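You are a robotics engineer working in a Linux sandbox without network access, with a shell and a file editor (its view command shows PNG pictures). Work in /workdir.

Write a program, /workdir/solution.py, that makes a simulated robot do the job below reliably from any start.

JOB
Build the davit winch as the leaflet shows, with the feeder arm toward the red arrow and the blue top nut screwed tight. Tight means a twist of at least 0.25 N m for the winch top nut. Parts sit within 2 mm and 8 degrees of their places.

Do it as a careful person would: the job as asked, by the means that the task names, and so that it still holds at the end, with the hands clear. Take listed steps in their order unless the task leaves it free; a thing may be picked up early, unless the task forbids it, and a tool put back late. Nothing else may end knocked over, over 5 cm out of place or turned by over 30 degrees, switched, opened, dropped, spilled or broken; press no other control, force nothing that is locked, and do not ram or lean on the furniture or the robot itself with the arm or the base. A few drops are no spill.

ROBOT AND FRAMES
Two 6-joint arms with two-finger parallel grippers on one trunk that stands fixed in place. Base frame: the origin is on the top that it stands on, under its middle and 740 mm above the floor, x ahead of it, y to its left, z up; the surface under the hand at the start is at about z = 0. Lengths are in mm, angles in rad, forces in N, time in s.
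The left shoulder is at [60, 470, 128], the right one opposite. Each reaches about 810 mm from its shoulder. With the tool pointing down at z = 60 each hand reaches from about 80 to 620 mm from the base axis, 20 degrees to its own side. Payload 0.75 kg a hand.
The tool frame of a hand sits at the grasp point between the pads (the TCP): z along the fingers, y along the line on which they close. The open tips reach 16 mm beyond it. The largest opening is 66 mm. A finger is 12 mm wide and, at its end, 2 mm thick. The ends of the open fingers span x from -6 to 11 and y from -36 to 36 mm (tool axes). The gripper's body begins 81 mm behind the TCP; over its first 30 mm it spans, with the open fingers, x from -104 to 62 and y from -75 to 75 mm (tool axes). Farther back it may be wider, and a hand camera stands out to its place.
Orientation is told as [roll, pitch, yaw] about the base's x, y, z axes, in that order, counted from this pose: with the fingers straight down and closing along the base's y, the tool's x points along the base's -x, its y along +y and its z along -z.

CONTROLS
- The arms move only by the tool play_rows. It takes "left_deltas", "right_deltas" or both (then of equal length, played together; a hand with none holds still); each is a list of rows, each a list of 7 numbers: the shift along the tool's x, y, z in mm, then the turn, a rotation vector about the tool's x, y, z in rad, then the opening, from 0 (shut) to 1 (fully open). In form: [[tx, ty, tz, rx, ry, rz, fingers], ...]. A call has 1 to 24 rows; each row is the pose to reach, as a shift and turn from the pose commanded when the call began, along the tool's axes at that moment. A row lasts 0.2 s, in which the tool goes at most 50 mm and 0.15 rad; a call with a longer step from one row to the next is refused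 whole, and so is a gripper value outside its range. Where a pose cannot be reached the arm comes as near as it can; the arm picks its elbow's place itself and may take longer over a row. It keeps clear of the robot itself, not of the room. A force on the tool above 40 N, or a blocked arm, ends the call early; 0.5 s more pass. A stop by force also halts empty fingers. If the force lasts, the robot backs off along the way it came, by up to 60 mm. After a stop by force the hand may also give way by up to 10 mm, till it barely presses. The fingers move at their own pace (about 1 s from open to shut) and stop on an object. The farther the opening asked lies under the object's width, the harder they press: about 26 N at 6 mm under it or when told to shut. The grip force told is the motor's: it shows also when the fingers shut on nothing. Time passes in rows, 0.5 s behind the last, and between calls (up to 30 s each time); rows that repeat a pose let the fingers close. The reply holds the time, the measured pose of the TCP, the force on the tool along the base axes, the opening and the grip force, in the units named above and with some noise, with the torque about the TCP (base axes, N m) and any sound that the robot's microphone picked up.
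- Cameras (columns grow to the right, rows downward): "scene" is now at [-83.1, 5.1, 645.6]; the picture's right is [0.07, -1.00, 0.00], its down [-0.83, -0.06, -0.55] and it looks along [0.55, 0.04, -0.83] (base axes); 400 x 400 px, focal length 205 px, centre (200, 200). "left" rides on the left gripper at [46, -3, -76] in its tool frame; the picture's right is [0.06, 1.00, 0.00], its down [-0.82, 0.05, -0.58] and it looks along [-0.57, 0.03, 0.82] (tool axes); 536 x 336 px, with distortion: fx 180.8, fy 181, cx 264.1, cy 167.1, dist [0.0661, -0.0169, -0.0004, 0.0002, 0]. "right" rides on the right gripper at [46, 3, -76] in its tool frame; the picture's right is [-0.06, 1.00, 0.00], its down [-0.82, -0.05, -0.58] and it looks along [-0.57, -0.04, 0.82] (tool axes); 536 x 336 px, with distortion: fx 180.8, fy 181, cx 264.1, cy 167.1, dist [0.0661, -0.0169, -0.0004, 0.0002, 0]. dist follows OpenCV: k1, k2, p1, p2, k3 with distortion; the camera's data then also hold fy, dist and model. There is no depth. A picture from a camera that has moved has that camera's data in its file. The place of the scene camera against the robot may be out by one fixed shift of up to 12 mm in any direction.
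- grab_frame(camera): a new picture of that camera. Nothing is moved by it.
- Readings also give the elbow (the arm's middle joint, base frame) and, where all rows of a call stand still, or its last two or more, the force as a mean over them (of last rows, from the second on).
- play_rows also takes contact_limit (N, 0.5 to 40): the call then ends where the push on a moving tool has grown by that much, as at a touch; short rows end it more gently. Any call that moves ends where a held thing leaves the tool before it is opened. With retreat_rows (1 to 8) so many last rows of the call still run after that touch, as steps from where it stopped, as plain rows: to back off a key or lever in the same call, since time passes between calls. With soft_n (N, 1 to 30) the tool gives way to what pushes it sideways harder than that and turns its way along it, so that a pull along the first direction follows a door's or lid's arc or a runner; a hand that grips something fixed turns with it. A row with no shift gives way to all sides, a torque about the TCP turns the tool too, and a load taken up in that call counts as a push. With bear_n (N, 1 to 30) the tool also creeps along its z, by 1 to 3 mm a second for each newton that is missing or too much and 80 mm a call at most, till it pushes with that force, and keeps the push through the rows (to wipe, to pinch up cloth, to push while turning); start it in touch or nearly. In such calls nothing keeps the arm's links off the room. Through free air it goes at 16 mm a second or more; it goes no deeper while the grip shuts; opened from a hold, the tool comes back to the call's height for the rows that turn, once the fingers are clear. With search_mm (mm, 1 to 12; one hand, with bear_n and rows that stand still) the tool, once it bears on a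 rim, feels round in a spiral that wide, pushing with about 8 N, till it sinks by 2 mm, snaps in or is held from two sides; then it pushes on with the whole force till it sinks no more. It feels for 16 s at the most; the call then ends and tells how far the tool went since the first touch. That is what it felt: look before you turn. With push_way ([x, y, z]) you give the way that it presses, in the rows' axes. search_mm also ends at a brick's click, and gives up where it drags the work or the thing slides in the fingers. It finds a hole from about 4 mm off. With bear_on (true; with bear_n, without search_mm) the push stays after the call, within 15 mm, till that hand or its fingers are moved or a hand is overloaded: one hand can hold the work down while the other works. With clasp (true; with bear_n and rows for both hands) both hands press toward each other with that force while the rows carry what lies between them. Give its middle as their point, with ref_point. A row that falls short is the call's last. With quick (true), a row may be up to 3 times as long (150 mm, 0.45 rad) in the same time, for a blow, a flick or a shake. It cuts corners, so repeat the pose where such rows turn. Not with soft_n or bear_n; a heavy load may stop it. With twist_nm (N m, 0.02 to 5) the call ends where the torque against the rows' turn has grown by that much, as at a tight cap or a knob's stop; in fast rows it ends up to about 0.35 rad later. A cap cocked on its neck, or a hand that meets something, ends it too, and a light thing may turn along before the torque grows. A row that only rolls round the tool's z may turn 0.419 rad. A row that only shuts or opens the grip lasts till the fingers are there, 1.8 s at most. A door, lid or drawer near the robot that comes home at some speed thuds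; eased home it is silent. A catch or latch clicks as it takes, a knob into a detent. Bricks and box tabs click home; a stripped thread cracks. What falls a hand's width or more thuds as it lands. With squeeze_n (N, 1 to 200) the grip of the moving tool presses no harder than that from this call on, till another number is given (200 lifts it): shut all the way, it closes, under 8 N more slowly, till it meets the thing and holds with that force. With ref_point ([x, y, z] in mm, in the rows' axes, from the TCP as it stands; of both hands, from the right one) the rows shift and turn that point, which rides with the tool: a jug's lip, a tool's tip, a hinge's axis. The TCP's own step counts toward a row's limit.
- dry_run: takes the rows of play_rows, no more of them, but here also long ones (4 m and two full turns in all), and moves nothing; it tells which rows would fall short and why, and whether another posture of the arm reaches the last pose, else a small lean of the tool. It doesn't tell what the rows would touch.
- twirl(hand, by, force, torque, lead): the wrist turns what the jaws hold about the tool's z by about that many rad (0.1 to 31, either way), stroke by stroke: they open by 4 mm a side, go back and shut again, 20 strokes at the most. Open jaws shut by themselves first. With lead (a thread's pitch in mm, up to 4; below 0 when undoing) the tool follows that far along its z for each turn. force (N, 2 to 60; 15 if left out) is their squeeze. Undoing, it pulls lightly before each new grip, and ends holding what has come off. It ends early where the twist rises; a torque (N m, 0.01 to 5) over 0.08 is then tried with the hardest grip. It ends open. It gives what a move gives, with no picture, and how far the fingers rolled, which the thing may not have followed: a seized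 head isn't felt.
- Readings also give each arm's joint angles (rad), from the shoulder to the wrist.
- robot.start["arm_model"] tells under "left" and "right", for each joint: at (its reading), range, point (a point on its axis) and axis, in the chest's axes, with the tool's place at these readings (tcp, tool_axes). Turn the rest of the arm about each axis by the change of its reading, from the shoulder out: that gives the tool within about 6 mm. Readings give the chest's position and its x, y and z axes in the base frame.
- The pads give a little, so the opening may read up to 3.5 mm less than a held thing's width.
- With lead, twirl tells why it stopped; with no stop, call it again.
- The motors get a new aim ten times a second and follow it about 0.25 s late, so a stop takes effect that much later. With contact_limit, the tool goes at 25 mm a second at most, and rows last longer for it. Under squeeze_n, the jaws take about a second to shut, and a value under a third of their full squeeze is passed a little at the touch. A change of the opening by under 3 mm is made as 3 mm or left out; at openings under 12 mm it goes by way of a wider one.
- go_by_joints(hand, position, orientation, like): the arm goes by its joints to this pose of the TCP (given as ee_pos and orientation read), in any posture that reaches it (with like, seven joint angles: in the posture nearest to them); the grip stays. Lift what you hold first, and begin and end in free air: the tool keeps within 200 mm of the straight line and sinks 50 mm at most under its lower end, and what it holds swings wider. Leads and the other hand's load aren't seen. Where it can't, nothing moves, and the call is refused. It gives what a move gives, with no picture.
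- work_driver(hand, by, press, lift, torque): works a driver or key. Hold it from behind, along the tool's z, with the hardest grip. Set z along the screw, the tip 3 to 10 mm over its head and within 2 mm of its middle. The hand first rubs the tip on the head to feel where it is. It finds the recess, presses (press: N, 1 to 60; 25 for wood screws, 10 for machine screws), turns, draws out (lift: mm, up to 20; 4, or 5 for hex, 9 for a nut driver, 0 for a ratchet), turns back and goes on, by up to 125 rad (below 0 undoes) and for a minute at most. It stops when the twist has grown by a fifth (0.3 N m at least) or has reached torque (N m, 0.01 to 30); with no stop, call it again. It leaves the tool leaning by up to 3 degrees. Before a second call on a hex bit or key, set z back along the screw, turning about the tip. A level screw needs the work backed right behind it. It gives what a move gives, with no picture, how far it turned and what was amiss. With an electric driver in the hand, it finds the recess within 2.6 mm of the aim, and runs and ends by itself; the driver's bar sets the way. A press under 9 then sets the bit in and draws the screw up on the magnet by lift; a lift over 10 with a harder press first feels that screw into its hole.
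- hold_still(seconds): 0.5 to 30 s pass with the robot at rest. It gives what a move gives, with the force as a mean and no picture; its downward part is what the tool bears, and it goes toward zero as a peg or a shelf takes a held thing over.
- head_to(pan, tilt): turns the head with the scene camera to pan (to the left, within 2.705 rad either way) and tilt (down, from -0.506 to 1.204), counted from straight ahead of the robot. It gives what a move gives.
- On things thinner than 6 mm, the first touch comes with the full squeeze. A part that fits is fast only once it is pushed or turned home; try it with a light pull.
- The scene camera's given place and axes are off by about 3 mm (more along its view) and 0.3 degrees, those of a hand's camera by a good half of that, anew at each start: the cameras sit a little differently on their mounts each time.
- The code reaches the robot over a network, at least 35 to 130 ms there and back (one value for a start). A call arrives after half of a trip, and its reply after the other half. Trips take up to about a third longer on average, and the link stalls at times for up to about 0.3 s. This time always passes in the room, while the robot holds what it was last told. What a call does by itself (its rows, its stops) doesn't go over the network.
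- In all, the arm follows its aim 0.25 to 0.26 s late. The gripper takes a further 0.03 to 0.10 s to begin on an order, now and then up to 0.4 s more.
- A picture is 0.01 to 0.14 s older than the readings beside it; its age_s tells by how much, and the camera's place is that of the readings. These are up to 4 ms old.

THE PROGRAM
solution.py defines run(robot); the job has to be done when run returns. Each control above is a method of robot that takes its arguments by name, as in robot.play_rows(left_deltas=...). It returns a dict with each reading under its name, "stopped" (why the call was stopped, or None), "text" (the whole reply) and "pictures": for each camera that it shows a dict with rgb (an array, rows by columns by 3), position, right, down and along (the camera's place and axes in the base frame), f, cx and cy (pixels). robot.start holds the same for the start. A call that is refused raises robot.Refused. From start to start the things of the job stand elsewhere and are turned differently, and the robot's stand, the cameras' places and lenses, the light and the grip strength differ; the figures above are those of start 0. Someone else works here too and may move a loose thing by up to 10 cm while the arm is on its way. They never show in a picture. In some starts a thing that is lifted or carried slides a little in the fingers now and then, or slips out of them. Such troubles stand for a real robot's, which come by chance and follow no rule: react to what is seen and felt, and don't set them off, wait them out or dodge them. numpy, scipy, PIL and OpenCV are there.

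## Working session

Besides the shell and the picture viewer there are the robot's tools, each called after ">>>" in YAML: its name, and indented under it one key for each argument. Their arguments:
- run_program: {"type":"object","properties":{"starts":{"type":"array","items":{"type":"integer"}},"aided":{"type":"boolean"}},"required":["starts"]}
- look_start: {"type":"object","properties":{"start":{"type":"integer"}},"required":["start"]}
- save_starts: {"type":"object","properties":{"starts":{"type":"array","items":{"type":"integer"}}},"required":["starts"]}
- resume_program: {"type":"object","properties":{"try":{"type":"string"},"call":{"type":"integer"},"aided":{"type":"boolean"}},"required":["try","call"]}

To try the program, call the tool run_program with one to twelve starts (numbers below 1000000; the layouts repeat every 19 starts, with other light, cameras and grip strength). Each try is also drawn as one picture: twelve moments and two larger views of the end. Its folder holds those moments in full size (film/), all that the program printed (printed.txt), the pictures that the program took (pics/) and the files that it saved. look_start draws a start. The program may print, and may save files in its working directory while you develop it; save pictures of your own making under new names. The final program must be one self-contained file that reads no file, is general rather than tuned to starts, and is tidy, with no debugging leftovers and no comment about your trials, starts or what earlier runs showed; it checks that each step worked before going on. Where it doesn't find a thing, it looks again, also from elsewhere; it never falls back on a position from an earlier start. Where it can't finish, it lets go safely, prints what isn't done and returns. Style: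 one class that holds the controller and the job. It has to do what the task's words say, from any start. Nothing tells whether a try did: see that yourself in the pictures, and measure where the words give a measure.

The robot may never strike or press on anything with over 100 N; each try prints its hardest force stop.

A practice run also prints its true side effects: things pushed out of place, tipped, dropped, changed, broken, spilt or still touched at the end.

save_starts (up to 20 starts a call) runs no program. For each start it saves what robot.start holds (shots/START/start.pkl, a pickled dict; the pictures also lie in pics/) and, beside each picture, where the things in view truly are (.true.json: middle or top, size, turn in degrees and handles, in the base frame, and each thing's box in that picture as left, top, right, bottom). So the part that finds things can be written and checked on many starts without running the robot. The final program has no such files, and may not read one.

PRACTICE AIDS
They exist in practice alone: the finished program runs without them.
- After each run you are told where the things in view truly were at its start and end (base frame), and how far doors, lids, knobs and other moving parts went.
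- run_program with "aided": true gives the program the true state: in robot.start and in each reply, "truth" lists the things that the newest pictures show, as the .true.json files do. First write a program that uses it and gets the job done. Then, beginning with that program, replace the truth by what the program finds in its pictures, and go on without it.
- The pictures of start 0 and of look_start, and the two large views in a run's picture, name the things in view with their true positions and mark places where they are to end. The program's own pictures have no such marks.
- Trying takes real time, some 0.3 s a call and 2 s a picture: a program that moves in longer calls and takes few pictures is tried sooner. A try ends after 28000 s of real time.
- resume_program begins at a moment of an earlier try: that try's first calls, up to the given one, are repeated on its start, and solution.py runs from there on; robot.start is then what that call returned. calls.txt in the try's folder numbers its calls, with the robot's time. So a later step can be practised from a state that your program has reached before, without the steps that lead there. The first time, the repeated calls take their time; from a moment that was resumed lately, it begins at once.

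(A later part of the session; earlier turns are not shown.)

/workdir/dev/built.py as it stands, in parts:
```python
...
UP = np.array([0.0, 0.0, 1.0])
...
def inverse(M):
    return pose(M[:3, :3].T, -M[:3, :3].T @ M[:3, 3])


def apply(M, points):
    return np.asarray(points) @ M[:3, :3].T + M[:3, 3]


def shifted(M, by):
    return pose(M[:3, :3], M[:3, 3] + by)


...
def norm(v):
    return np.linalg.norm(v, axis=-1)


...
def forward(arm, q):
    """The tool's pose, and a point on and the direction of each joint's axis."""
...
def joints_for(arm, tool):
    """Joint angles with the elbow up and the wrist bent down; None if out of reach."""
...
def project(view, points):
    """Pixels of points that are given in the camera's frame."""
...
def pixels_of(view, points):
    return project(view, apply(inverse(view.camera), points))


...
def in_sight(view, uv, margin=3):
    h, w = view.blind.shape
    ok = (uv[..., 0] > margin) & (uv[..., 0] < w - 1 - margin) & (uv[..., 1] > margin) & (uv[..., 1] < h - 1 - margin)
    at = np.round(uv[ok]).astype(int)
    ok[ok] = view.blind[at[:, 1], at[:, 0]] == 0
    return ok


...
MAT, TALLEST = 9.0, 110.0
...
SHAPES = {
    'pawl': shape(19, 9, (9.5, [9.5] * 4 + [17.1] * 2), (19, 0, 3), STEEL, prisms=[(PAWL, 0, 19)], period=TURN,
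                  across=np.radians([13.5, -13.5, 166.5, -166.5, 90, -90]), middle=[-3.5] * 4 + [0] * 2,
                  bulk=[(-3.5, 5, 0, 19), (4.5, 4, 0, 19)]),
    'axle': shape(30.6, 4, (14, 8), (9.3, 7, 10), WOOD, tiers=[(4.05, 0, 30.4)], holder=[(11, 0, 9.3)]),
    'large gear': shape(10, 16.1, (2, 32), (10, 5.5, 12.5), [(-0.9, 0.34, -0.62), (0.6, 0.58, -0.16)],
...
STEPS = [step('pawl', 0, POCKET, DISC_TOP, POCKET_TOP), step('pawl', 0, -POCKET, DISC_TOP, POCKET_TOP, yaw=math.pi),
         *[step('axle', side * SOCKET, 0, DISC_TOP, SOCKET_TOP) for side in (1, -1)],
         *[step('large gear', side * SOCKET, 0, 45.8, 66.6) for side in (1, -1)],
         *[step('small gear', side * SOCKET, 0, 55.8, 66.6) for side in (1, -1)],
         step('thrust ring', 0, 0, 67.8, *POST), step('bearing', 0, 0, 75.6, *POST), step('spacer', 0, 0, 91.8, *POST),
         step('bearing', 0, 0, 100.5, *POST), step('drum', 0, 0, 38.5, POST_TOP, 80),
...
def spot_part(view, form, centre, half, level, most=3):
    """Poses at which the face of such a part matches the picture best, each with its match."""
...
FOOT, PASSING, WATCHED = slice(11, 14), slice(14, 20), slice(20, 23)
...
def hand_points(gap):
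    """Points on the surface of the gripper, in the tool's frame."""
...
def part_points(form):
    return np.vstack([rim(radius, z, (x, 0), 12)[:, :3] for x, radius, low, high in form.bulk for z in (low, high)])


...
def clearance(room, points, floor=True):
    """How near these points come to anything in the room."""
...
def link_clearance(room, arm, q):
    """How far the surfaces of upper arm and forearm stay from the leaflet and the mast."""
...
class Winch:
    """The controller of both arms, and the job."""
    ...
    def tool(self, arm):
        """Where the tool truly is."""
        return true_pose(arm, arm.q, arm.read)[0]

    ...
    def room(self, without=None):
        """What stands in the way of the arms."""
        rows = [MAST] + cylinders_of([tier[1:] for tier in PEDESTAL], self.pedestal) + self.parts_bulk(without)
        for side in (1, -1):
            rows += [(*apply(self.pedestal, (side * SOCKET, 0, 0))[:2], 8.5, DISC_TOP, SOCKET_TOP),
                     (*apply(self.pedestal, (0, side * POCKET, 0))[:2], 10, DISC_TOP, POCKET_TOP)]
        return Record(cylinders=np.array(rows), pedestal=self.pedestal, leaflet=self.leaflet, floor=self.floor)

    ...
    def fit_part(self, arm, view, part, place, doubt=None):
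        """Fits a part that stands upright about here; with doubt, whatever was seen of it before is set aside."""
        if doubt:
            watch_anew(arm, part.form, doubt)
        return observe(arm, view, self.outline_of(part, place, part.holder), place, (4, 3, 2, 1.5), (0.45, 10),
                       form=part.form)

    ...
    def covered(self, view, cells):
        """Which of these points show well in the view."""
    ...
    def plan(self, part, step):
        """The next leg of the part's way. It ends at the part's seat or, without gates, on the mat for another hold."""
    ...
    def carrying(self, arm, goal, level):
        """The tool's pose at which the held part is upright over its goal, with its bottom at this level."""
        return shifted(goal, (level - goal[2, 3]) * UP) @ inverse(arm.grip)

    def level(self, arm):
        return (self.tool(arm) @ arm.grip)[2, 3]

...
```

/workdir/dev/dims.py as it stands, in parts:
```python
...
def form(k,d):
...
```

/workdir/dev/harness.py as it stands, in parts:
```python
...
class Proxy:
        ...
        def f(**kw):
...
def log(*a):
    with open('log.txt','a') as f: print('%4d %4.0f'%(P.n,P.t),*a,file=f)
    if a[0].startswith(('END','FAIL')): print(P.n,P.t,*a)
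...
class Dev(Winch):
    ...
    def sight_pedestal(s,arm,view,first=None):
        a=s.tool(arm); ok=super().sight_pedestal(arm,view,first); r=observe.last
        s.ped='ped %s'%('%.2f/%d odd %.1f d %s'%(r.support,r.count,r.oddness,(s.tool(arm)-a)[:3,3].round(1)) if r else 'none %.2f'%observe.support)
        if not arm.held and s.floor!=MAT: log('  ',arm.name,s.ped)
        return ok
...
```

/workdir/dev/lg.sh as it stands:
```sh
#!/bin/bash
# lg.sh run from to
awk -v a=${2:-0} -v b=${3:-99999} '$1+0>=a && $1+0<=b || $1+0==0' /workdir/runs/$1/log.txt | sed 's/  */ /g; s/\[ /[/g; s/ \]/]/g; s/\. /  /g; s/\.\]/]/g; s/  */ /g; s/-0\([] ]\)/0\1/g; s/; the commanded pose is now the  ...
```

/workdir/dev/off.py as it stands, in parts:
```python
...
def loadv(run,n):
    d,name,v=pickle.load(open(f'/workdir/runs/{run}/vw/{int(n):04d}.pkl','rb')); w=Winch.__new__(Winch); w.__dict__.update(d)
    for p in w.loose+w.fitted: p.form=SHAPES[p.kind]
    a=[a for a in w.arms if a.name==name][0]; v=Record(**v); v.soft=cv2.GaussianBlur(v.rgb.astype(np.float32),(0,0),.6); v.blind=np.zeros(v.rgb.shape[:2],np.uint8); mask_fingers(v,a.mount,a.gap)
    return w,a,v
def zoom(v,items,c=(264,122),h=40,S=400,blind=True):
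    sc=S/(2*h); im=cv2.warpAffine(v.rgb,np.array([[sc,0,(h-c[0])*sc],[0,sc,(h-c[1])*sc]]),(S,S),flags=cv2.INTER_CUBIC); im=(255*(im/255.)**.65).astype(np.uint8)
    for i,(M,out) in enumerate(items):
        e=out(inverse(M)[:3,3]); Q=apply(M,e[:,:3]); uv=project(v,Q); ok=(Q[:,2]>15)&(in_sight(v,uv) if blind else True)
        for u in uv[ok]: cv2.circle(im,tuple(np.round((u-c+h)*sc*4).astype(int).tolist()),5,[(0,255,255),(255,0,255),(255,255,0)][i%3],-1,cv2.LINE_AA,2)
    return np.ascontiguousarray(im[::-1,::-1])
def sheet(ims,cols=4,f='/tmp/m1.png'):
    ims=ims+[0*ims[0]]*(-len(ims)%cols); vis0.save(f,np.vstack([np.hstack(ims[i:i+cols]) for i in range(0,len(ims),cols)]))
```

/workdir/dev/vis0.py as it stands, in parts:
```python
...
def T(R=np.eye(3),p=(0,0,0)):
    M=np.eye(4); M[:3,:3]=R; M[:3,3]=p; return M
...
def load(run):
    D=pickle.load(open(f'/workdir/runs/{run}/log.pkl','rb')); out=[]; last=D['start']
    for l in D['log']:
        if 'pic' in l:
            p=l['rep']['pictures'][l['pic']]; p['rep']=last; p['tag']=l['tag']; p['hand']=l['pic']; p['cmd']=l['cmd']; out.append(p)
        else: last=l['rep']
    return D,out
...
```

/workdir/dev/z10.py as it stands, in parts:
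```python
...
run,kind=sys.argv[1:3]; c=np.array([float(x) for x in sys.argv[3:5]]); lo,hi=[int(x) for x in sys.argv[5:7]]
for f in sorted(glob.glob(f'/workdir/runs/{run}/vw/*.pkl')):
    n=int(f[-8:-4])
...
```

```bash
cd /workdir/dev; cat > z11.py <<'E'
from off import *
# z11.py run:n:h ...  : previous look and this look, raw, same crop
ims=[[],[]]
for s in sys.argv[1:]:
    run,n,h=s.split(':'); n=int(n); run='019_start'+run if len(run)<3 else run
    ns=sorted(int(f[-8:-4]) for f in glob.glob(f'/workdir/runs/{run}/vw/*.pkl')); p=ns[ns.index(n)-1]
    w,a,v=loadv(run,n); M=inverse(a.mount)@a.grip@a.illusion; c=project(v,M[:3,3]+M[:3,2]*a.held.form.height/2)
    ims[1].append(zoom(v,[],c,int(h),300)); ims[0].append(zoom(loadv(run,p)[2],[],c,int(h),300))
sheet(ims[0]+ims[1],len(ims[0]))
E
python3 z11.py 1:119:40 2:127:40 4:76:40 3:703:60 8:249:40 11:608:70; for x in "2 123 128" "4 70 78" "3 699 704" "8 243 250" "11 604 612" "2 52 62"; do set -- $x; echo "== $1"; W=140 ./lg.sh 019_start$1 $2 $3 | grep -v ' part '; done
```

```text
== 2
 123 251 gap 0 -> 6.7 25.1
 124 252 straight z 61.7 miss [0.4 0.4 -1.5] [0 -0.1 0.2] F [0.8, -0.5, -6.9]
 125 252 watch ['0.55/12', '0.73/16'] dgrip [-0.6 0 -0.3] [0 0.1 0] off [-68.2 -184.2 -5.1] [0.2 0.1 5.3] | ped none 1.00
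 126 256 travel left [389 106 100] miss [1.2 1.6 0.1]
 127 256 watch ['0.36/8', '1.00/20'] dgrip [-1.8 0 1.3] [0.1 3.3 -0.1] off [1.6 -1.2 32.9] [3.4 1.3 0.2] | ped 0.85/147 odd 1.2 d [-0.6 -0.2
 128 258 lower 55.2 -> 54.6 [1.7 3.5] [1.3 0.5 0.2] F [2 -2 5]
== 4
 70 151 straight z 49.8 miss [0.7 -0.1 -0.3] [-0.1 -0.2 -0.2] F [0.8, -0.5, -7.7]
 71 151 watch ['0.72/36', '0.88/46'] dgrip [-0.9 -0.1 -0.6] [0 0.1 0] off [335.3 92.8 -12.9] [0.1 -0.4 179.4] | ped none 0.00
 73 161 travel right [392 37 94] miss [0.9 -1.5 -2.1]
 74 161 watch ['0.76/38', '0.77/41'] dgrip [0 0 0] [0 0 0] off [0.2 2.7 29.5] [0.5 -0.1 -0.3] | ped 0.76/176 odd 1.6 d [0.7 -1.3 -0.5]
 75 163 lower 53.2 -> 54.5 [-0.8 1.2] [-0.2 0.3 0.5] F [-16 -15 0]
 76 163 watch ['0.46/23', '0.80/40'] dgrip [-0.1 -1.1 4.4] [1.1 14.8 0.2] off [-2.7 -2.5 15.2] [14.6 1.1 -0.6] | ped 0.83/185 odd 1.2 d [0.1
 77 166 lower 48.7 -> 56.1 [-3.3 6] [0.1 1.4 0.3] F [6 4 2]
 78 166 watch ['0.65/33', '0.71/42'] dgrip [0 0 0] [0 0 0] off [-3.9 5.7 20] [0 1.5 0.1] | ped 0.74/172 odd 1.3 d [0.6 -0.7 -0.2]
== 3
 699 928 watch ['0.02/1', '0.30/17'] dgrip [0 0 0] [0 0 0] off [3.9 -2.1 3.6] [-2.3 -2.1 7.7] | ped none 0.83
 700 931 lower 5.0 -> 13.3 [-1.6 0.4] [-1.8 -2.4 0.3] F [2 -12 -7]
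 701 931 watch ['0.02/1', '0.32/18'] dgrip [0 0 0] [0 0 0] off [-1.1 0.2 4] [-2 -2.3 -8.3] | ped none 0.50
 702 934 lower 5.0 -> 11.8 [1.3 1.3] [-0.8 -0.1 0.2] F [0 5 4]
 703 934 watch ['0.04/2', '0.95/54'] dgrip [2.3 0 -0.8] [0.2 0.6 -0.2] off [-0.1 2.5 1.4] [-0.6 0.5 0.2] | ped none 0.92
== 8
 243 388 nudge z 17.6 miss [-1 0.4 -1.2] [0.4 0.3 -0.3]
 245 390 gap 0 -> 21.8 24.4
 246 392 straight z 41.8 miss [-2.3 0.2 0.2] [-0.1 0.1 0] F [0.1, -1.7, -6.9]
 247 392 watch ['0.92/45', '0.92/45'] dgrip [-0.1 0 0] [0.2 0.2 0.3] off [110.3 -296.4 -31.6] [0.1 0.1 64.8] | ped none 0.00
 248 398 travel left [386 110 109] miss [1.3 0.3 -3.6]
 249 398 watch ['0.11/5', '0.64/29'] dgrip [1 0.1 0.8] [-5.5 2.5 -5.8] off [1 1 30.4] [2.3 0.6 7.9] | ped 0.89/110 odd 0.6 d [-0.4 -0.2 0.1]
 250 400 lower 76.6 -> 78.5 [-1 0.2] [-0.1 0.1 0] F [-10 6 0]
== 11
 604 782 watch ['0.46/27', '0.61/37'] dgrip [0 0 0] [0 0 0] off [1.2 -0.1 78.8] [0.2 0.1 0] | ped none 1.00
 605 785 straight z 186.6 miss [0.2 0.3 2.2] [-0.1 -0.2 -0.2] F [8.3, -8.8, 2.0]
 605 785 lower 81.5 -> 83.7 [0.6 0.1] [-0.1 -0.2 -0.2] F [8 -9 2]
 606 785 watch ['0.57/13', '0.74/17'] dgrip [0 0 0] [0 0 0] off [0.4 -0.3 8.4] [-0.1 -0.1 -0.2] | ped none 1.00
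 607 786 lower 73.5 -> 76.3 [0.4 -0.5] [-0.7 -0.3 0.1] F [10 -11 4]
 608 786 watch ['0.39/9', '0.88/21'] dgrip [10.6 0.2 -1.9] [-0.9 8 -2.5] off [-3.3 8.7 -1.1] [6.7 2.6 2.7] | ped none 1.00
 610 789 gap 28.3 -> 28.6 0.1
 611 790 straight z 206.2 miss [0 -0.2 -0.4] [0 0 -0.1] F [0.8, -1.0, -6.3]
 612 790 SEEN spindle 0.56/25 [0 -0.1 -0.1] ped none 1.00
 612 790 SNAP 17
 612 790 PLAN top nut left cost 27.5 link -13 tilt 44.0 yaw -19.6 -49.6 from [685 249] to [249 -97 9] 3.6s
== 2
 52 131 lower 45.2 -> 44.8 [-0.6 0.4] [0.4 0.1 0.2] F [0 0 4]
 53 131 watch ['0.88/29', '0.91/30'] dgrip [0 0 0] [0 0 0] off [-0.3 0.3 9.4] [0.4 0.1 0.2] | ped 0.72/90 odd 0.4 d [0 0 -0.1]
 54 133 lower 38.2 -> 41.3 [1.1 0.3] [0.3 -0.2 0.3] F [-4 -7 5]
 55 133 watch ['0.78/18', '1.00/23'] dgrip [0 0 0] [0 0 0] off [1.5 0.4 5.7] [0.3 -0.2 0.3] | ped 0.75/89 odd 0.4 d [0 -0.1 0]
 56 151  {'bear_n': 5,  'search_mm': 3} | stopped: None | 
 57 152 regain right [-0.1 0 0] 
 57 152 FELT [-1.3 -2.7 -5.9] level 36.3 F [-1.3, -3.5, 7.6]
 58 152 watch ['0.06/1', '0.87/13'] dgrip [-2.7 -0.3 -0.2] [-0.2 -11.5 -0.1] off [2.4 -0.6 2.3] [-1.2 -14.2 2.3] | ped 0.68/78 odd 1.7 d [0.
 59 155 lower 34.0 -> 36.5 [-5.5 1.7] [3.7 1.4 4] F [-3 -19 1]
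 60 155 watch ['0.06/2', '0.57/20'] dgrip [-1.5 -0.9 -0.6] [-1.1 -10.1 -2.2] off [-4.4 0.8 1.7] [1.8 -8.6 6.3] | ped 0.85/92 odd 1.0 d [0.2 
 62 158 gap 16.1 -> 16.6 0.1
```

View /tmp/m1.png

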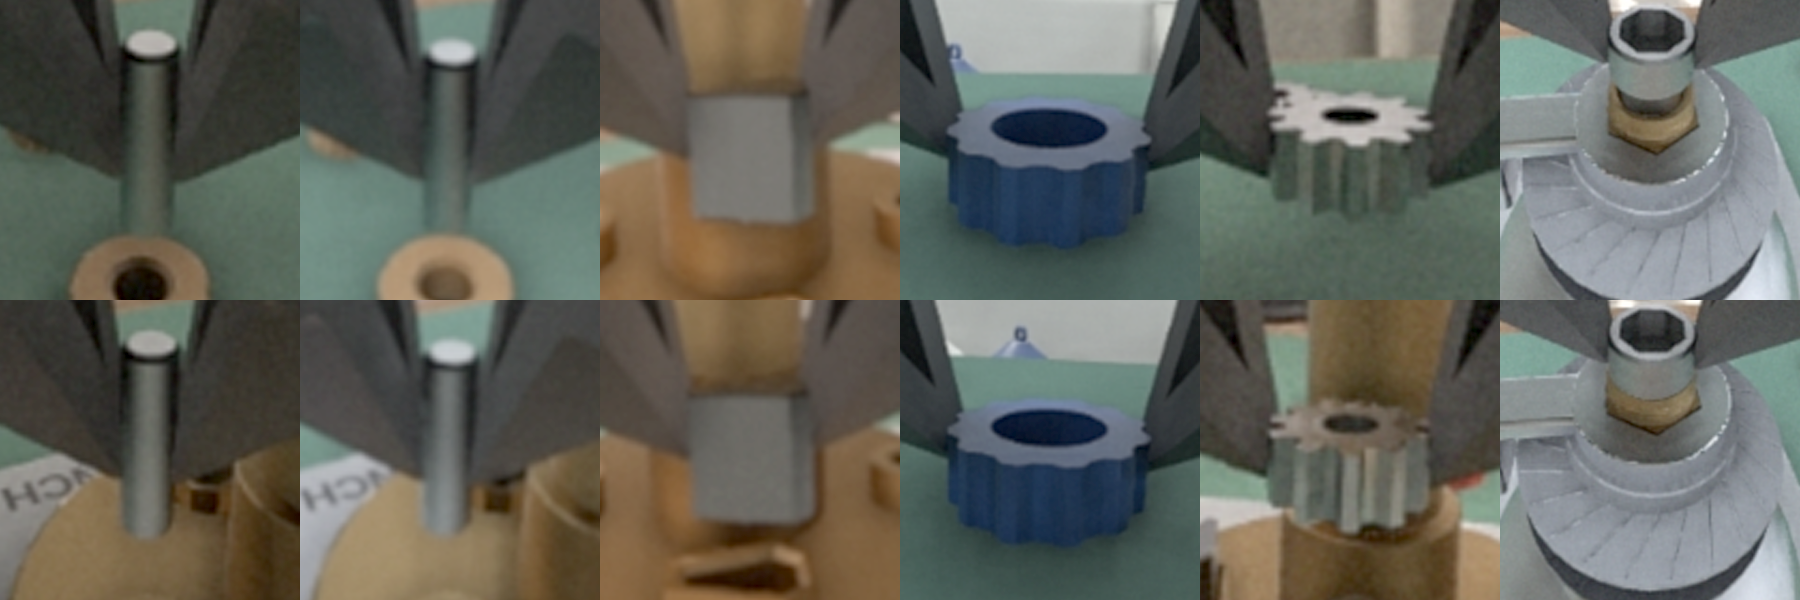

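```bash
cd /workdir; sed -n 1,181p src/b_vision.py | sed -n 1,125p
```

```text
from a_geometry import *  #DEV


# ---------------------------------------------------------------- cameras

def camera_pose(picture):
    U, _, V = np.linalg.svd(np.c_[picture['right'], picture['down'], picture['along']])
    return pose(U @ V, picture['position'])


def make_view(picture):
    rgb = np.asarray(picture['rgb'], np.uint8)
    return Record(rgb=rgb, soft=cv2.GaussianBlur(rgb.astype(np.float32), (0, 0), 0.6),
                  focal=np.array([picture['f'], picture.get('fy', picture['f'])], float),
                  centre=np.array([picture['cx'], picture['cy']], float),
                  dist=np.array(picture.get('dist', np.zeros(5)), float),
                  camera=camera_pose(picture), blind=np.zeros(rgb.shape[:2], np.uint8))


def project(view, points):
    """Pixels of points that are given in the camera's frame."""
    depth = np.maximum(points[..., 2], 1e-3)
    x, y = points[..., 0] / depth, points[..., 1] / depth
    k1, k2, p1, p2, k3 = view.dist
    r2 = np.minimum(x * x + y * y, 3.2)
    k = 1 + r2 * (k1 + r2 * (k2 + r2 * k3))
    near = r2 < 3.2
    u = x * k + near * (2 * p1 * x * y + p2 * (r2 + 2 * x * x))
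    v = y * k + near * (p1 * (r2 + 2 * y * y) + 2 * p2 * x * y)
    return np.stack([u, v], -1) * view.focal + view.centre


def pixels_of(view, points):
    return project(view, apply(inverse(view.camera), points))


def on_plane(view, pixels, z):
    """Where the rays of these pixels meet the level z."""
    K = np.array([[view.focal[0], 0, view.centre[0]], [0, view.focal[1], view.centre[1]], [0, 0, 1]])
    flat = cv2.undistortPoints(np.array(pixels, float).reshape(-1, 1, 2), K, view.dist).reshape(-1, 2)
    rays = np.c_[flat, np.ones(len(flat))] @ view.camera[:3, :3].T
    eye = view.camera[:3, 3]
    return eye + rays * ((z - eye[2]) / np.minimum(rays[:, 2], -1e-3))[:, None]


def in_sight(view, uv, margin=3):
    h, w = view.blind.shape
    ok = (uv[..., 0] > margin) & (uv[..., 0] < w - 1 - margin) & (uv[..., 1] > margin) & (uv[..., 1] < h - 1 - margin)
    at = np.round(uv[ok]).astype(int)
    ok[ok] = view.blind[at[:, 1], at[:, 0]] == 0
    return ok


def sample(image, uv):
    uv = np.clip(uv, -1000, 2000).astype(np.float32)
    grid = uv if uv.ndim == 3 else uv[:, None]
    values = cv2.remap(image, grid, None, cv2.INTER_LINEAR, borderMode=cv2.BORDER_REPLICATE)
    return values if uv.ndim == 3 else values[:, 0]


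def blot(view, points, grow):
    """Marks the convex hull of these points (camera's frame) as hidden."""
    hull = cv2.convexHull(np.clip(np.round(project(view, points)), -3000, 3000).astype(np.int32))
    cv2.fillConvexPoly(view.blind, hull, 1)
    cv2.polylines(view.blind, [hull], True, 1, grow)


def tints(rgb):
    """How green, how warm and how red each pixel is, whatever its brightness."""
    r, g, b = rgb[..., 0], rgb[..., 1], rgb[..., 2]
    level = (r + g + b) / 3 + 8
    return np.stack([(g - (r + b) / 2) / level, (r - b) / level, (r - g) / level], -1)


# ---------------------------------------------------------------- outlines
# An outline is an array of rows: a point on an edge and the edge's direction there.

def rim(radius, z, centre=(0, 0), count=None):
    count = count or int(np.clip(radius * 2.2, 16, 56))
    a = (np.arange(count) + 0.5) * 2 * math.pi / count
    return np.c_[centre[0] + radius * np.cos(a), centre[1] + radius * np.sin(a), np.full(count, z),
                 -np.sin(a), np.cos(a), 0 * a]


def segment(a, b, count, skip=0.12):
    a, b = np.array(a, float), np.array(b, float)
    along = np.linspace(skip, 1 - skip, count)[:, None] if count > 1 else np.array([[0.5]])
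    return np.c_[a + (b - a) * along, np.tile((b - a) / norm(b - a), (count, 1))]


def loop(corners, z, spacing, skip=0.12):
    corners = np.c_[np.array(corners, float), np.full(len(corners), z)]
    return np.vstack([segment(a, b, max(1, round(norm(b - a) / spacing)), skip)
                      for a, b in zip(corners, np.roll(corners, -1, 0))])


def flanks(radius, low, high, eye, centre=(0, 0), count=8):
    """The two lines where an upright cylinder turns away from the eye."""
    away = eye[:2] - centre
    middle, half = math.atan2(away[1], away[0]), math.acos(min(1.0, radius / max(norm(away), 1e-6)))
    feet = [np.r_[centre, 0] + radius * heading(middle + side * half) for side in (1, -1)]
    return np.vstack([segment(foot + low * UP, foot + high * UP, count) for foot in feet])


def facing(edges, eye, sign=1):
    """Those points of a counter-clockwise edge whose outer wall faces the eye (or faces away)."""
    outward = np.c_[edges[:, 4], -edges[:, 3]]
    return edges[sign * ((eye[:2] - edges[:, :2]) * outward).sum(1) > 0]


def behind(points, eye, cylinders, pad=0.0):
    """Which points are hidden by upright cylinders, each given as (x, y, radius, bottom, top)."""
    way = eye - points
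    rise = np.where(abs(way[:, 2]) < 1e-6, 1e-6, way[:, 2])
    hidden = np.zeros(len(points), bool)
    for x, y, radius, low, high in cylinders:
        a, b = (low + 0.3 - points[:, 2]) / rise, (high - 0.3 - points[:, 2]) / rise
        enter, leave = np.maximum(np.minimum(a, b), 0), np.minimum(np.maximum(a, b), 1)
        off = points[:, :2] - (x, y)
        t = np.clip(-(off * way[:, :2]).sum(1) / ((way[:, :2] ** 2).sum(1) + 1e-9), enter, np.maximum(enter, leave))
        own = (norm(off) < radius + 0.5) & (points[:, 2] > low - 0.5) & (points[:, 2] < high + 0.5)
        hidden |= (leave > enter) & (norm(off + t[:, None] * way[:, :2]) < np.where(own, radius - 0.2, radius + pad))
    return hidden
```

```bash
cd /workdir/dev; cat > s1.py <<'E'
from off import *
import re
# real slides: NCC of gradient pictures over the held part between consecutive looks
def grad(v):
    g=np.log(v.soft+20); gx=cv2.Sobel(g,cv2.CV_32F,1,0); gy=cv2.Sobel(g,cv2.CV_32F,0,1)
    return np.sqrt((gx**2+gy**2).sum(2))**.6
for d in sorted(g for r in sys.argv[1:] for g in glob.glob('/workdir/runs/%s_start*'%r)):
    run=d.split('/')[-1]; prev=None
    for f in sorted(glob.glob(d+'/vw/*.pkl')):
        n=int(f[-8:-4]); w,a,v=loadv(run,n)
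        if not a.held or a.gap<3: prev=None; continue
        G=grad(v)
        if prev is None or prev[0]!=a.held.kind:
            M=inverse(a.mount)@a.grip; uv=project(v,apply(M,part_points(a.held.form)))
            m=np.zeros(G.shape,np.uint8); cv2.fillConvexPoly(m,cv2.convexHull(np.clip(uv,-500,1000).astype(np.int32)),1); m=cv2.dilate(m,np.ones((3,3),np.uint8))*(v.blind==0)
            m[:14]=m[-14:]=0; m[:,:14]=m[:,-14:]=0; k=0
        else:
            k+=1; ys,xs=np.nonzero(m); y0,y1,x0,x1=ys.min(),ys.max()+1,xs.min(),xs.max()+1
            R=cv2.matchTemplate(G[y0-12:y1+12,x0-6:x1+6],prev[1][y0:y1,x0:x1],cv2.TM_CCOEFF_NORMED,mask=m[y0:y1,x0:x1])
            i,j=np.unravel_index(np.nanargmax(R),R.shape)
            if (abs(i-12)>1 or abs(j-6)>1) and R[i,j]>R[12,6]+.1: print(run,n,a.held.kind,'k',k,'shift',i-12,j-6,'ncc %.2f vs %.2f'%(R[i,j],R[12,6]),'level %.0f'%w.level(a),'gap',prev[2],a.gap)
        prev=(a.held.kind,G,a.gap)
E
time python3 s1.py 019
```

```text
019_start0 164 axle k 5 shift 3 0 ncc 0.72 vs 0.46 level 37 gap 6.6 6.6
019_start0 533 grey jaw k 8 shift -3 0 ncc 0.69 vs 0.47 level 137 gap 46.9 46.9
019_start1 47 pawl k 4 shift 4 0 ncc 0.55 vs 0.42 level 39 gap 8.4 8.4
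019_start1 49 pawl k 5 shift 2 0 ncc 0.71 vs 0.60 level 36 gap 8.4 8.4
019_start1 99 pawl k 6 shift 3 1 ncc 0.51 vs 0.19 level 35 gap 8.6 8.6
019_start1 130 axle k 6 shift 2 0 ncc 0.65 vs 0.43 level 42 gap 6.7 7.0
019_start1 132 axle k 7 shift 3 0 ncc 0.73 vs 0.63 level 41 gap 7.0 7.0
019_start1 213 axle k 5 shift 2 0 ncc 0.62 vs 0.52 level 42 gap 7.0 7.0
019_start1 215 axle k 6 shift 5 0 ncc 0.60 vs 0.33 level 37 gap 7.0 7.0
019_start1 390 thrust ring k 7 shift 2 0 ncc 0.79 vs 0.67 level 144 gap 45.8 45.8
019_start1 505 bearing k 9 shift 3 3 ncc 0.56 vs 0.31 level 100 gap 37.9 37.4
019_start11 60 pawl k 6 shift 9 0 ncc 0.60 vs 0.40 level 36 gap 8.3 8.3
019_start11 86 pawl k 4 shift 7 0 ncc 0.45 vs 0.28 level 37 gap 15.9 15.9
019_start11 153 axle k 5 shift 4 0 ncc 0.74 vs 0.54 level 37 gap 6.8 6.8
019_start14 54 pawl k 6 shift 4 0 ncc 0.43 vs 0.25 level 35 gap 8.4 8.3
019_start14 106 pawl k 6 shift 3 1 ncc 0.51 vs 0.11 level 35 gap 8.4 8.4
019_start14 169 axle k 5 shift 3 0 ncc 0.60 vs 0.30 level 37 gap 6.4 6.4
019_start2 58 pawl k 6 shift 0 -3 ncc 0.43 vs 0.25 level 37 gap 8.6 8.6
019_start2 60 pawl k 7 shift 5 2 ncc 0.33 vs 0.21 level 37 gap 8.6 8.6
019_start2 138 axle k 6 shift 2 0 ncc 0.73 vs 0.52 level 35 gap 6.7 6.7
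019_start2 168 axle k 6 shift 4 0 ncc 0.59 vs 0.41 level 36 gap 6.7 6.7
019_start2 313 thrust ring k 8 shift 9 1 ncc 0.56 vs 0.44 level 142 gap 45.8 45.8
019_start2 614 feeder arm k 8 shift 9 0 ncc 0.51 vs 0.40 level 144 gap 37.4 37.4
019_start3 339 thrust ring k 8 shift 4 0 ncc 0.65 vs 0.54 level 146 gap 45.8 45.8
019_start3 341 thrust ring k 9 shift -3 0 ncc 0.52 vs 0.34 level 135 gap 45.8 45.6
019_start4 85 pawl k 6 shift 10 0 ncc 0.60 vs 0.21 level 37 gap 16.0 16.0
019_start4 146 axle k 6 shift 2 0 ncc 0.82 vs 0.54 level 37 gap 6.6 6.6
019_start4 149 axle k 7 shift 4 1 ncc 0.27 vs 0.02 level 36 gap 6.6 6.6
019_start5 91 pawl k 7 shift 8 0 ncc 0.57 vs 0.45 level 36 gap 15.7 15.7
019_start5 93 pawl k 8 shift -11 0 ncc 0.44 vs 0.26 level 46 gap 15.7 15.7
019_start5 96 pawl k 9 shift 9 0 ncc 0.53 vs 0.27 level 36 gap 15.7 15.7
019_start5 125 axle k 5 shift 3 -1 ncc 0.77 vs 0.28 level 35 gap 6.4 6.7
019_start5 322 thrust ring k 8 shift -1 -2 ncc 0.83 vs 0.71 level 148 gap 45.2 45.2
019_start5 324 thrust ring k 9 shift 11 1 ncc 0.55 vs 0.39 level 143 gap 45.2 45.2
019_start5 326 thrust ring k 10 shift 11 0 ncc 0.52 vs 0.38 level 135 gap 45.2 45.2
019_start8 170 axle k 5 shift 2 0 ncc 0.87 vs 0.51 level 36 gap 6.8 6.6
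019_start8 249 small gear k 1 shift -2 1 ncc 0.38 vs 0.01 level 87 gap 21.8 21.4
019_start8 317 thrust ring k 7 shift 8 0 ncc 0.52 vs 0.40 level 144 gap 45.8 45.8
019_start8 321 thrust ring k 9 shift 2 0 ncc 0.38 vs 0.27 level 75 gap 45.8 45.6
real	0m55.144s
user	0m43.329s
sys	0m7.851s
```

```bash
cd /workdir; sed -n 125,181p src/b_vision.py; sed -n 1,148p src/d_find.py
```

```text
def nearest_edges(view, uv, normals, reach):
    """For each pixel: the offset to the likeliest edge along its normal, and that edge's contrast."""
    steps = np.arange(-reach - 1, reach + 1.01, 0.5)
    colours = sample(view.soft, uv[:, None] + steps[None, :, None] * normals[:, None])
    slope = norm(colours[:, 2:] - colours[:, :-2])
    steps = steps[1:-1]
    inner = slope[:, 1:-1]
    merit = inner * ((inner >= slope[:, :-2]) & (inner >= slope[:, 2:])) * np.exp(-(steps[1:-1] / reach) ** 2)
    rows, best = np.arange(len(uv)), merit.argmax(1) + 1
    a, b, c = slope[rows, best - 1], slope[rows, best], slope[rows, best + 1]
    offsets = steps[best] + 0.5 * np.clip(0.5 * (a - c) / np.minimum(a - 2 * b + c, -1e-6), -0.5, 0.5)
    level = colours[rows, best + 1].mean(1) + 25
    return offsets, np.where(merit.max(1) > 0, b / level, 0)


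def fit_outline(view, outline, seen_at, spread, reaches, first=None, frame=None):
    """Fits a pose in the camera's frame so that the outline lies on the picture's edges.

    outline(eye) gives the edges that show from the eye's place. seen_at is the expected pose, and spread
    its covariance for small motions of frame (the thing's own frame unless another is given).
    """
    frame = seen_at if frame is None else frame
    within = inverse(frame) @ seen_at
    motion = np.zeros(6) if first is None else to_vector(inverse(frame) @ first @ inverse(within))
    prior = np.linalg.inv(spread)
    result = Record(pose=seen_at, spread=spread, support=0.0, count=0)
    for reach in reaches:
        M = frame @ from_vector(motion) @ within
        edges = outline(inverse(M)[:3, 3])
        points = apply(M, edges[:, :3])
        uv = project(view, points)
        ok = (points[:, 2] > 15) & in_sight(view, uv)
        if ok.sum() < 6:
            return result
        edges, points, uv = edges[ok], points[ok], uv[ok]
        along = project(view, points + 0.2 * edges[:, 3:6] @ M[:3, :3].T) - uv
        normals = np.c_[-along[:, 1], along[:, 0]] / (norm(along)[:, None] + 1e-9)
        offsets, contrast = nearest_edges(view, uv, normals, reach)
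        pull = np.stack([((project(view, points + 0.05 * axis) - uv) * normals).sum(1) / 0.05
                         for axis in frame[:3, :3].T], 1)
        J = np.c_[pull, np.cross(apply(inverse(frame), points) - motion[:3], pull)]
        trust = np.clip((contrast - 0.04) / 0.16, 0, 1) / 0.6 ** 2
        step = np.zeros(6)
        for scale in max(0.45, reach / 5) * np.array([2.5, 1.6, 1, 1]):
            weight = trust / (1 + ((offsets - J @ step) / scale) ** 2) ** 2
            information = J.T @ (weight[:, None] * J) + prior
            step = np.linalg.solve(information, J.T @ (weight * offsets) - prior @ motion)
        motion = motion + step
        agrees = (abs(offsets - J @ step) < 0.8) & (contrast > 0.07)
        result = Record(pose=frame @ from_vector(motion) @ within, spread=np.linalg.inv(information),
                        support=float(agrees.mean()), count=int(agrees.sum()))
    return result


def spread_of(shift, turn):
    return np.diag(np.r_[np.broadcast_to(shift, 3), np.broadcast_to(turn, 3)] ** 2)
from c_shapes import *  #DEV


# ---------------------------------------------------------------- coarse search in a picture

def from_above(view, centre, z, half, step):
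    """The picture redrawn as a map of the level z (rows along y, columns along x), and where it shows anything."""
    ticks = np.arange(-round(half / step), round(half / step) + 1) * step
    places = np.stack([*np.meshgrid(centre[0] + ticks, centre[1] + ticks), np.full((len(ticks),) * 2, z)], -1)
    points = apply(inverse(view.camera), places)
    uv = project(view, points)
    return Record(rgb=sample(view.soft, uv), places=places, step=step, shown=(points[..., 2] > 15) & in_sight(view, uv))


def greenness(rgb):
    return np.clip((rgb[..., 1] - rgb[..., 0]) / (rgb[..., 1] + 6) / 0.12 - 0.4, 0, 1) * (rgb[..., 1] > 0.92 * rgb[..., 2])


def slide(image, kernel):
    return cv2.filter2D(image.astype(np.float32), -1, kernel.astype(np.float32), borderType=cv2.BORDER_CONSTANT)


def spot_pedestal(view, centre, half, yaws):
    """The pose at which grey plate, bronze disc, red arrow and the mat around them match best, and the match."""
    chart = from_above(view, centre, PLATE_TOP + 4, half + 130, 3.0)
    _, warm, red = np.moveaxis(tints(chart.rgb), -1, 0)
    green = greenness(chart.rgb)
    arrow = np.clip((red - 0.55) / 0.3, 0, 1)
    bronze = np.clip((warm - 0.25) / 0.25, 0, 1) * (1 - arrow)
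    grey = np.clip(1.5 - (abs(warm) + abs(red)) / 0.3, 0, 1) * (1 - green) * (chart.rgb.mean(-1) > 45)
    ticks = np.arange(-44, 45) * chart.step
    cells = np.stack(np.meshgrid(ticks, ticks), -1)
    best = (-1.0, None)
    for yaw in yaws:
        x, y = np.moveaxis(cells @ rot(2, yaw)[:2, :2], -1, 0)
        beyond, radius = np.maximum(abs(x) - 90, abs(y) - 85), np.hypot(x, y)
        regions = [(bronze, radius < 56, 0.25), (grey, (radius > 66) & (beyond < -2), 0.35),
                   (green, (beyond > 3) & (beyond < 18), 0.3), (arrow, np.hypot(x - 72, y) < 9, 0.1)]
        match = sum(weight * slide(look * chart.shown, region)
                    / np.maximum(slide(chart.shown, region), 0.6 * region.sum()) for look, region, weight in regions)
        at = np.unravel_index(match.argmax(), match.shape)
        if match[at] > best[0]:
            best = (float(match[at]), upright([*chart.places[at][:2], 0], yaw))
    return best[1], best[0]


def spot_mat(view, pedestal):
    """The mat's pose and half sides, from the green that lies around the pedestal."""
    chart = from_above(view, pedestal[:2, 3], MAT, 600, 4.0)
    green = ((greenness(chart.rgb) > 0.6) & chart.shown).astype(np.uint8)
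    green = cv2.morphologyEx(green, cv2.MORPH_OPEN, np.ones((3, 3), np.uint8))
    around = norm(chart.places[..., :2] - pedestal[:2, 3]) < 115
    pieces = cv2.connectedComponents(cv2.dilate(green | around, np.ones((5, 5), np.uint8)))[1]
    mat = (pieces == pieces[around][0]) & (green > 0)
    centre, sides, angle = cv2.minAreaRect(chart.places[mat][:, :2].astype(np.float32))
    return Record(place=upright([*centre, MAT], math.radians(angle)), half=np.array(sides) / 2)


def spot_leaflet(view, mat):
    """The pose at which the standing leaflet's printed face matches best, and the match."""
    _, warm, red = np.moveaxis(tints(view.soft), -1, 0)
    grey = view.soft.mean(-1)
    level = cv2.blur(grey, (7, 7))
    paper = np.clip((0.36 - warm) / 0.1, 0, 1) * np.clip((red + 0.12) / 0.08, 0, 1) * np.clip(level / 25 - 2, 0, 1)
    printed = paper * np.clip(cv2.blur(abs(grey - level), (7, 7)) / (level + 10) / 0.06, 0, 1)
    looks = np.dstack([printed, paper]).astype(np.float32)
    long, high = np.linspace(-0.95, 0.95, 9), np.linspace(0.05, 0.95, 5)
    inside = block(long, high, (0,))
    outside = np.vstack([block(long, (-0.07, 1.07), (0,)), block((-1.08, 1.08), high, (0,))])
    along, up, _ = np.vstack([inside, outside]).T
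    face = np.c_[along * LEAFLET.length / 2, LEAFLET.foot + up * (LEAFLET.ridge - LEAFLET.foot), up * LEAFLET.height]

    def best_of(centre, half, step, yaws):
        ticks = np.arange(-half, half + 1, step)
        places = block(centre[0] + ticks, centre[1] + ticks, (0,))
        matches = []
        for yaw in yaws:
            seen = sample(looks, pixels_of(view, places[:, None] + face @ rot(2, yaw).T))
            fronts = (mat.place[:3, 3] - places) @ heading(yaw - math.pi / 2) > -LEAFLET.foot
            matches.append((seen[:, :len(inside), 0].mean(1) - 0.6 * seen[:, len(inside):, 1].mean(1)) * fronts)
        i, j = np.unravel_index(np.argmax(matches), np.shape(matches))
        return upright(places[j], yaws[i]), float(matches[i][j])

    place, _ = best_of(mat.place[:2, 3], 440, 20, yaw_of(mat.place) + np.radians(
        [side + off for side in (0, 90, 180, 270) for off in (-8, 0, 8)]))
    place, match = best_of(place[:2, 3], 60, 4, yaw_of(place) + np.radians(np.arange(-8, 8.1, 1)))
    corners = [(side * LEAFLET.length / 2, y, z) for y, z, sides in (
        (LEAFLET.foot, 2, (-1, 1)), (LEAFLET.ridge, LEAFLET.height, (1, -1))) for side in sides]
    edges = np.vstack([segment(a, b, 25, 0.05) for a, b in zip(corners, corners[1:] + corners[:1])])
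    fit = fit_outline(view, lambda eye: edges, inverse(view.camera) @ place, spread_of((15, 15, 3), (0.005, 0.005, 0.04)),
                      (5, 4, 3, 2))
    place = view.camera @ fit.pose
    return upright([*place[:2, 3], 0], yaw_of(place)), match


def colour_code(rgb):
    """Brightness, red over green and blue over green, as logarithms."""
    r, g, b = np.moveaxis(np.log(rgb + 8), -1, 0)
    return np.stack([(r + g + b) / 3, r - g, b - g], -1)


def spot_part(view, form, centre, half, level, most=3):
    """Poses at which the face of such a part matches the picture best, each with its match."""
    step = 0.8 if form.radius < 18 else 1.25
    z, inner, outer = form.face
    edges = part_outline(form, np.array([0.0, 0.0, 1e4]), form.holder)
    edges = edges[(abs(edges[:, 2] - z) < 0.3) & (edges[:, 5] == 0)]
    size = int(norm(edges[:, :2]).max() / step) + 2
    chart = from_above(view, centre, level + z, half + size * step, step)
    around = from_above(view, centre, MAT, half + 90, 4.0)
    mat = around.shown & (greenness(around.rgb) > 0.9)
    if mat.sum() < 30:
        return []
    code = colour_code(chart.rgb)
    slope = cv2.Sobel(code, -1, 1, 0, scale=0.25 / step) + 1j * cv2.Sobel(code, -1, 0, 1, scale=0.25 / step)
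    field = (slope ** 2 * (1, 3, 3)).sum(-1) * chart.shown
    field = cv2.GaussianBlur(np.dstack([field.real, field.imag]) / (abs(field) + 0.012)[..., None], (0, 0), 0.7)
    radius = np.hypot(*np.mgrid[-size:size + 1, -size:size + 1]) * step
    face = (radius >= inner) & (radius <= outer)
    share = slide(chart.shown, face) / face.sum()
    ground = np.median(colour_code(around.rgb[mat]), 0)
    colour = slide((code - ground) * chart.shown[..., None], face) / (face.sum() * np.maximum(share, 0.05))[..., None]
    misfit = norm((colour - np.clip(colour, *form.colour)) * (2, 4, 4))
    best, turn = np.full(share.shape, -1.0), np.zeros(share.shape)
    count = max(1, round(form.period / 0.2)) if form.period in (0, TURN) else 5
    for yaw in np.arange(count) * form.period / count:
        R = rot(2, yaw)[:2, :2]
        at, way = np.round(edges[:, :2] @ R.T / step).astype(int) + size, edges[:, 3:5] @ R.T
        kernel = np.zeros(face.shape, complex)
        np.add.at(kernel, (at[:, 1], at[:, 0]), -(way[:, 0] + 1j * way[:, 1]) ** 2 / len(edges))
        match = slide(field[..., 0], kernel.real) + slide(field[..., 1], kernel.imag)
        turn[match > best], best = yaw, np.maximum(best, match)
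    best = np.where((share > 0.6) & (norm(chart.places[..., :2] - centre[:2]) < half), best - misfit, -1)
    found = []
    while len(found) < most and best.max() > 0.15:
        at = np.unravel_index(best.argmax(), best.shape)
        found.append(Record(place=upright([*chart.places[at][:2], level], turn[at]), match=best[at]))
        best[norm(chart.places - chart.places[at]) < outer + 5] = -1
    return found


# ---------------------------------------------------------------- how far the arms are from their readings
# The errors are: six joint offsets, the give of five joints under weight, a shift of the arm's foot, six joint
# offsets that are forgotten as the arm moves on, and the shift and turn of the loose part that is being watched.

ERROR_SPREAD = np.r_[0.02, 0.012, 0.012, 0.035, 0.035, 0.045, np.full(5, 0.006), 14.0, 14.0, 2.0,
                     0.0012, 0.0012, 0.0012, 0.002, 0.002, 0.002, np.zeros(3)]
FOOT, PASSING, WATCHED = slice(11, 14), slice(14, 20), slice(20, 23)
```

```bash
cd /workdir/dev; cat > s2.py <<'E'
from off import *
import re
# detection quality of each true loose part in the survey views
kinds=sys.argv[2].split(',')
for d in sorted(glob.glob('/workdir/runs/%s_start*'%sys.argv[1])):
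    run=d.split('/')[-1]
    n0,st=pickle.load(open(d+'/st/00.pkl','rb'))
    for f in sorted(glob.glob(d+'/vw/*.pkl')):
        n=int(f[-8:-4])
        if n>n0 and not (run.endswith('t14') and 440<n<476): continue
        w,a,v=loadv(run,n)
        if n<20: continue
        w.sight_pedestal(a,v)
        for p in st['loose']:
            if p.kind not in kinds: continue
            p.form=SHAPES[p.kind]; c=p.place[:3,3]*(1,1,0)+MAT*UP; top=p.place[:3,3]+p.form.height*UP
            cov=w.covered(v,c[None])[0]; eye=v.camera[:3,3]
            if not (cov or in_sight(v,pixels_of(v,top[None]))[0] and norm(eye-top)<300 and apply(inverse(v.camera),top)[2]>0): continue
            h=spot_part(v,p.form,c,12,p.form.rests,1); s='none'
            if h:
                fit=w.fit_part(a,v,p,h[0].place,2.5); s='%.2f + %s'%(h[0].match,'%.2f/%d'%(fit.support,fit.count) if fit else None)
            print(run,n,p.kind,'cov',int(cov),'dist %.0f elev %.0f'%(norm(eye-top),np.degrees(np.arcsin((eye-top)[2]/norm(eye-top)))),pixels_of(v,top[None])[0].round(),s)
E
python3 s2.py 019 drum
```

```text
019_start0 25 drum cov 1 dist 186 elev 47 [118.  88.] 0.68 + 0.57/82
019_start0 27 drum cov 1 dist 181 elev 50 [160. 106.] 0.58 + 0.56/73
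019_start1 27 drum cov 1 dist 186 elev 49 [131.  90.] 0.68 + 0.70/101
019_start11 31 drum cov 1 dist 186 elev 49 [285. 149.] 0.70 + 0.66/96
019_start14 29 drum cov 1 dist 185 elev 49 [281. 147.] 0.68 + 0.62/90
019_start14 442 drum cov 0 dist 283 elev 24 [268. 212.] 0.69 + 0.76/102
019_start14 475 drum cov 1 dist 186 elev 50 [279. 146.] 0.61 + 0.60/72
019_start2 27 drum cov 1 dist 168 elev 56 [152.  67.] 0.76 + 0.68/97
019_start2 29 drum cov 1 dist 178 elev 52 [197. 121.] none
019_start3 31 drum cov 1 dist 226 elev 38 [402. 145.] 0.23 + 0.53/47
019_start3 33 drum cov 1 dist 180 elev 51 [172. 108.] 0.54 + 0.66/80
019_start4 27 drum cov 1 dist 186 elev 49 [134.  93.] 0.67 + 0.63/92
019_start4 29 drum cov 1 dist 184 elev 50 [164. 112.] 0.49 + 0.67/75
019_start5 29 drum cov 1 dist 186 elev 49 [287. 149.] 0.69 + 0.70/101
019_start6 29 drum cov 1 dist 186 elev 49 [281. 149.] 0.66 + 0.65/94
019_start8 25 drum cov 1 dist 161 elev 61 [191.  78.] none
019_start8 27 drum cov 1 dist 236 elev 37 [276. 188.] 0.76 + 0.65/96
```

```bash
cd /workdir/dev; cat > r1.py <<'E'
from off import *
def snap(run,k):
    n,d=pickle.load(open(f'/workdir/runs/{run}/st/{k}.pkl','rb')); w=Winch.__new__(Winch); w.__dict__.update(d)
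    for p in w.loose+w.fitted: p.form=SHAPES[p.kind]
    return w
if __name__=='__main__':
    w=snap('019_start14','r0439'); a=w.arms[1]; room=w.room(); pts=hand_points(a.gap); t=w.tool(a)
    for r in range(0,130,10):
        q=joints_for(a,shifted(t,r*UP-a.errors[FOOT])); print(r,q,clearance(room,apply(shifted(t,r*UP),pts)),link_clearance(room,a,q))
    w=snap('019_start6','r0054'); a=w.arms[1]; room=w.room(a.held); pts=hand_points(a.gap); t=w.tool(a)
    l=w.plan(a.held,STEPS[0]); g=w.carrying(a,l.goal,68)
    for e in (t,g):
      for r in range(0,200,30):
        q=joints_for(a,shifted(e,r*UP-a.errors[FOOT])); print(r,q,clearance(room,apply(shifted(e,r*UP),pts)),link_clearance(room,a,q))
    q0,q1=[joints_for(a,shifted(e,90*UP-a.errors[FOOT])) for e in (t,g)]
    for s in np.linspace(0,1,11):
        q=q0+s*(q1-q0); T=shifted(forward(a,q)[0],a.errors[FOOT]); print(T[:3,3].round(),clearance(room,apply(T,pts)).round(),link_clearance(room,a,q).round())
E
python3 r1.py
```

```text
0 [ 1.06  0.89  0.46  0.01  1.5  -0.  ] 8.247717643858225 175.7931140474781
10 [ 1.06  0.93  0.35  0.01  1.57 -0.  ] 8.247717643858225 175.8007682184493Traceback (most recent call last):
  File "/workdir/dev/r1.py", line 9, in <module>
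    q=joints_for(a,shifted(t,r*UP-a.errors[FOOT])); print(r,q,clearance(room,apply(shifted(t,r*UP),pts)),link_clearance(room,a,q))
                                                                                                         ~~~~~~~~~~~~~~^^^^^^^^^^
  File "/workdir/dev/built.py", line 838, in link_clearance
    _, points, axes = forward(arm, q)
                      ~~~~~~~^^^^^^^^
  File "/workdir/dev/built.py", line 122, in forward
    waist = rot(2, q[0])
                   ~^^^
TypeError: 'NoneType' object is not subscriptable
```

```bash
cd /workdir/dev; sed -i 's/for r in range(0,130,10):/for r in range(0,20,10):/; s/for r in range(0,200,30):/for r in range(0,100,30):/' r1.py; python3 r1.py
```

```text
0 [ 1.06  0.89  0.46  0.01  1.5  -0.  ] 8.247717643858225 175.7931140474781
10 [ 1.06  0.93  0.35  0.01  1.57 -0.  ] 8.247717643858225 175.8007682184493
0 [ 1.92 -0.16  2.56 -0.81  0.94  2.15] 23.590625686655045 186.44884897436913
30 [ 1.92 -0.25  2.52 -0.75  1.04  2.04] 40.0 186.44884897436913
60 [ 1.92 -0.33  2.46 -0.7   1.14  1.94] 40.0 186.44884897436913
90 [ 1.92 -0.39  2.4  -0.67  1.24  1.85] 40.0 186.44884897436913
0 [ 1.24  0.69  1.1  -0.5   0.91  0.92] 9.34599266157153 104.9488599180552
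30 [ 1.24  0.67  1.04 -0.47  0.98  0.87] 11.252838044441681 104.95355480358066
60 [ 1.24  0.65  0.96 -0.45  1.06  0.82] 14.55339497436968 104.96221351702886
90 [ 1.24  0.65  0.86 -0.42  1.15  0.77] 20.86628149272161 104.96172991168226Traceback (most recent call last):
  File "/workdir/dev/r1.py", line 17, in <module>
    q=q0+s*(q1-q0); T=shifted(forward(a,q)[0],a.errors[FOOT]); print(T[:3,3].round(),clearance(room,apply(T,pts)).round(),link_clearance(room,a,q).round())
                                                                                     ^^^^^^^^^^^^^^^^^^^^^^^^^^^^^^^^^^
AttributeError: 'float' object has no attribute 'round'
```

```bash
cd /workdir/dev; sed -i 's/clearance(room,apply(T,pts)).round(),link_clearance(room,a,q).round()/round(clearance(room,apply(T,pts))),round(link_clearance(room,a,q))/' r1.py; python3 r1.py | tail -11
```

```text
[ 100. -224.  140.] 40 186
[  99. -184.  155.] 40 148
[ 104. -143.  168.] 40 111
[ 115. -102.  178.] 21 76
[131. -62. 186.] -5 41
[153. -25. 191.] 3 8
[180.  10. 194.] 7 -3
[212.  41. 195.] 38 15
[249.  67. 193.] 40 46
[289.  88. 190.] 40 76
[331. 102. 185.] 21 105
```

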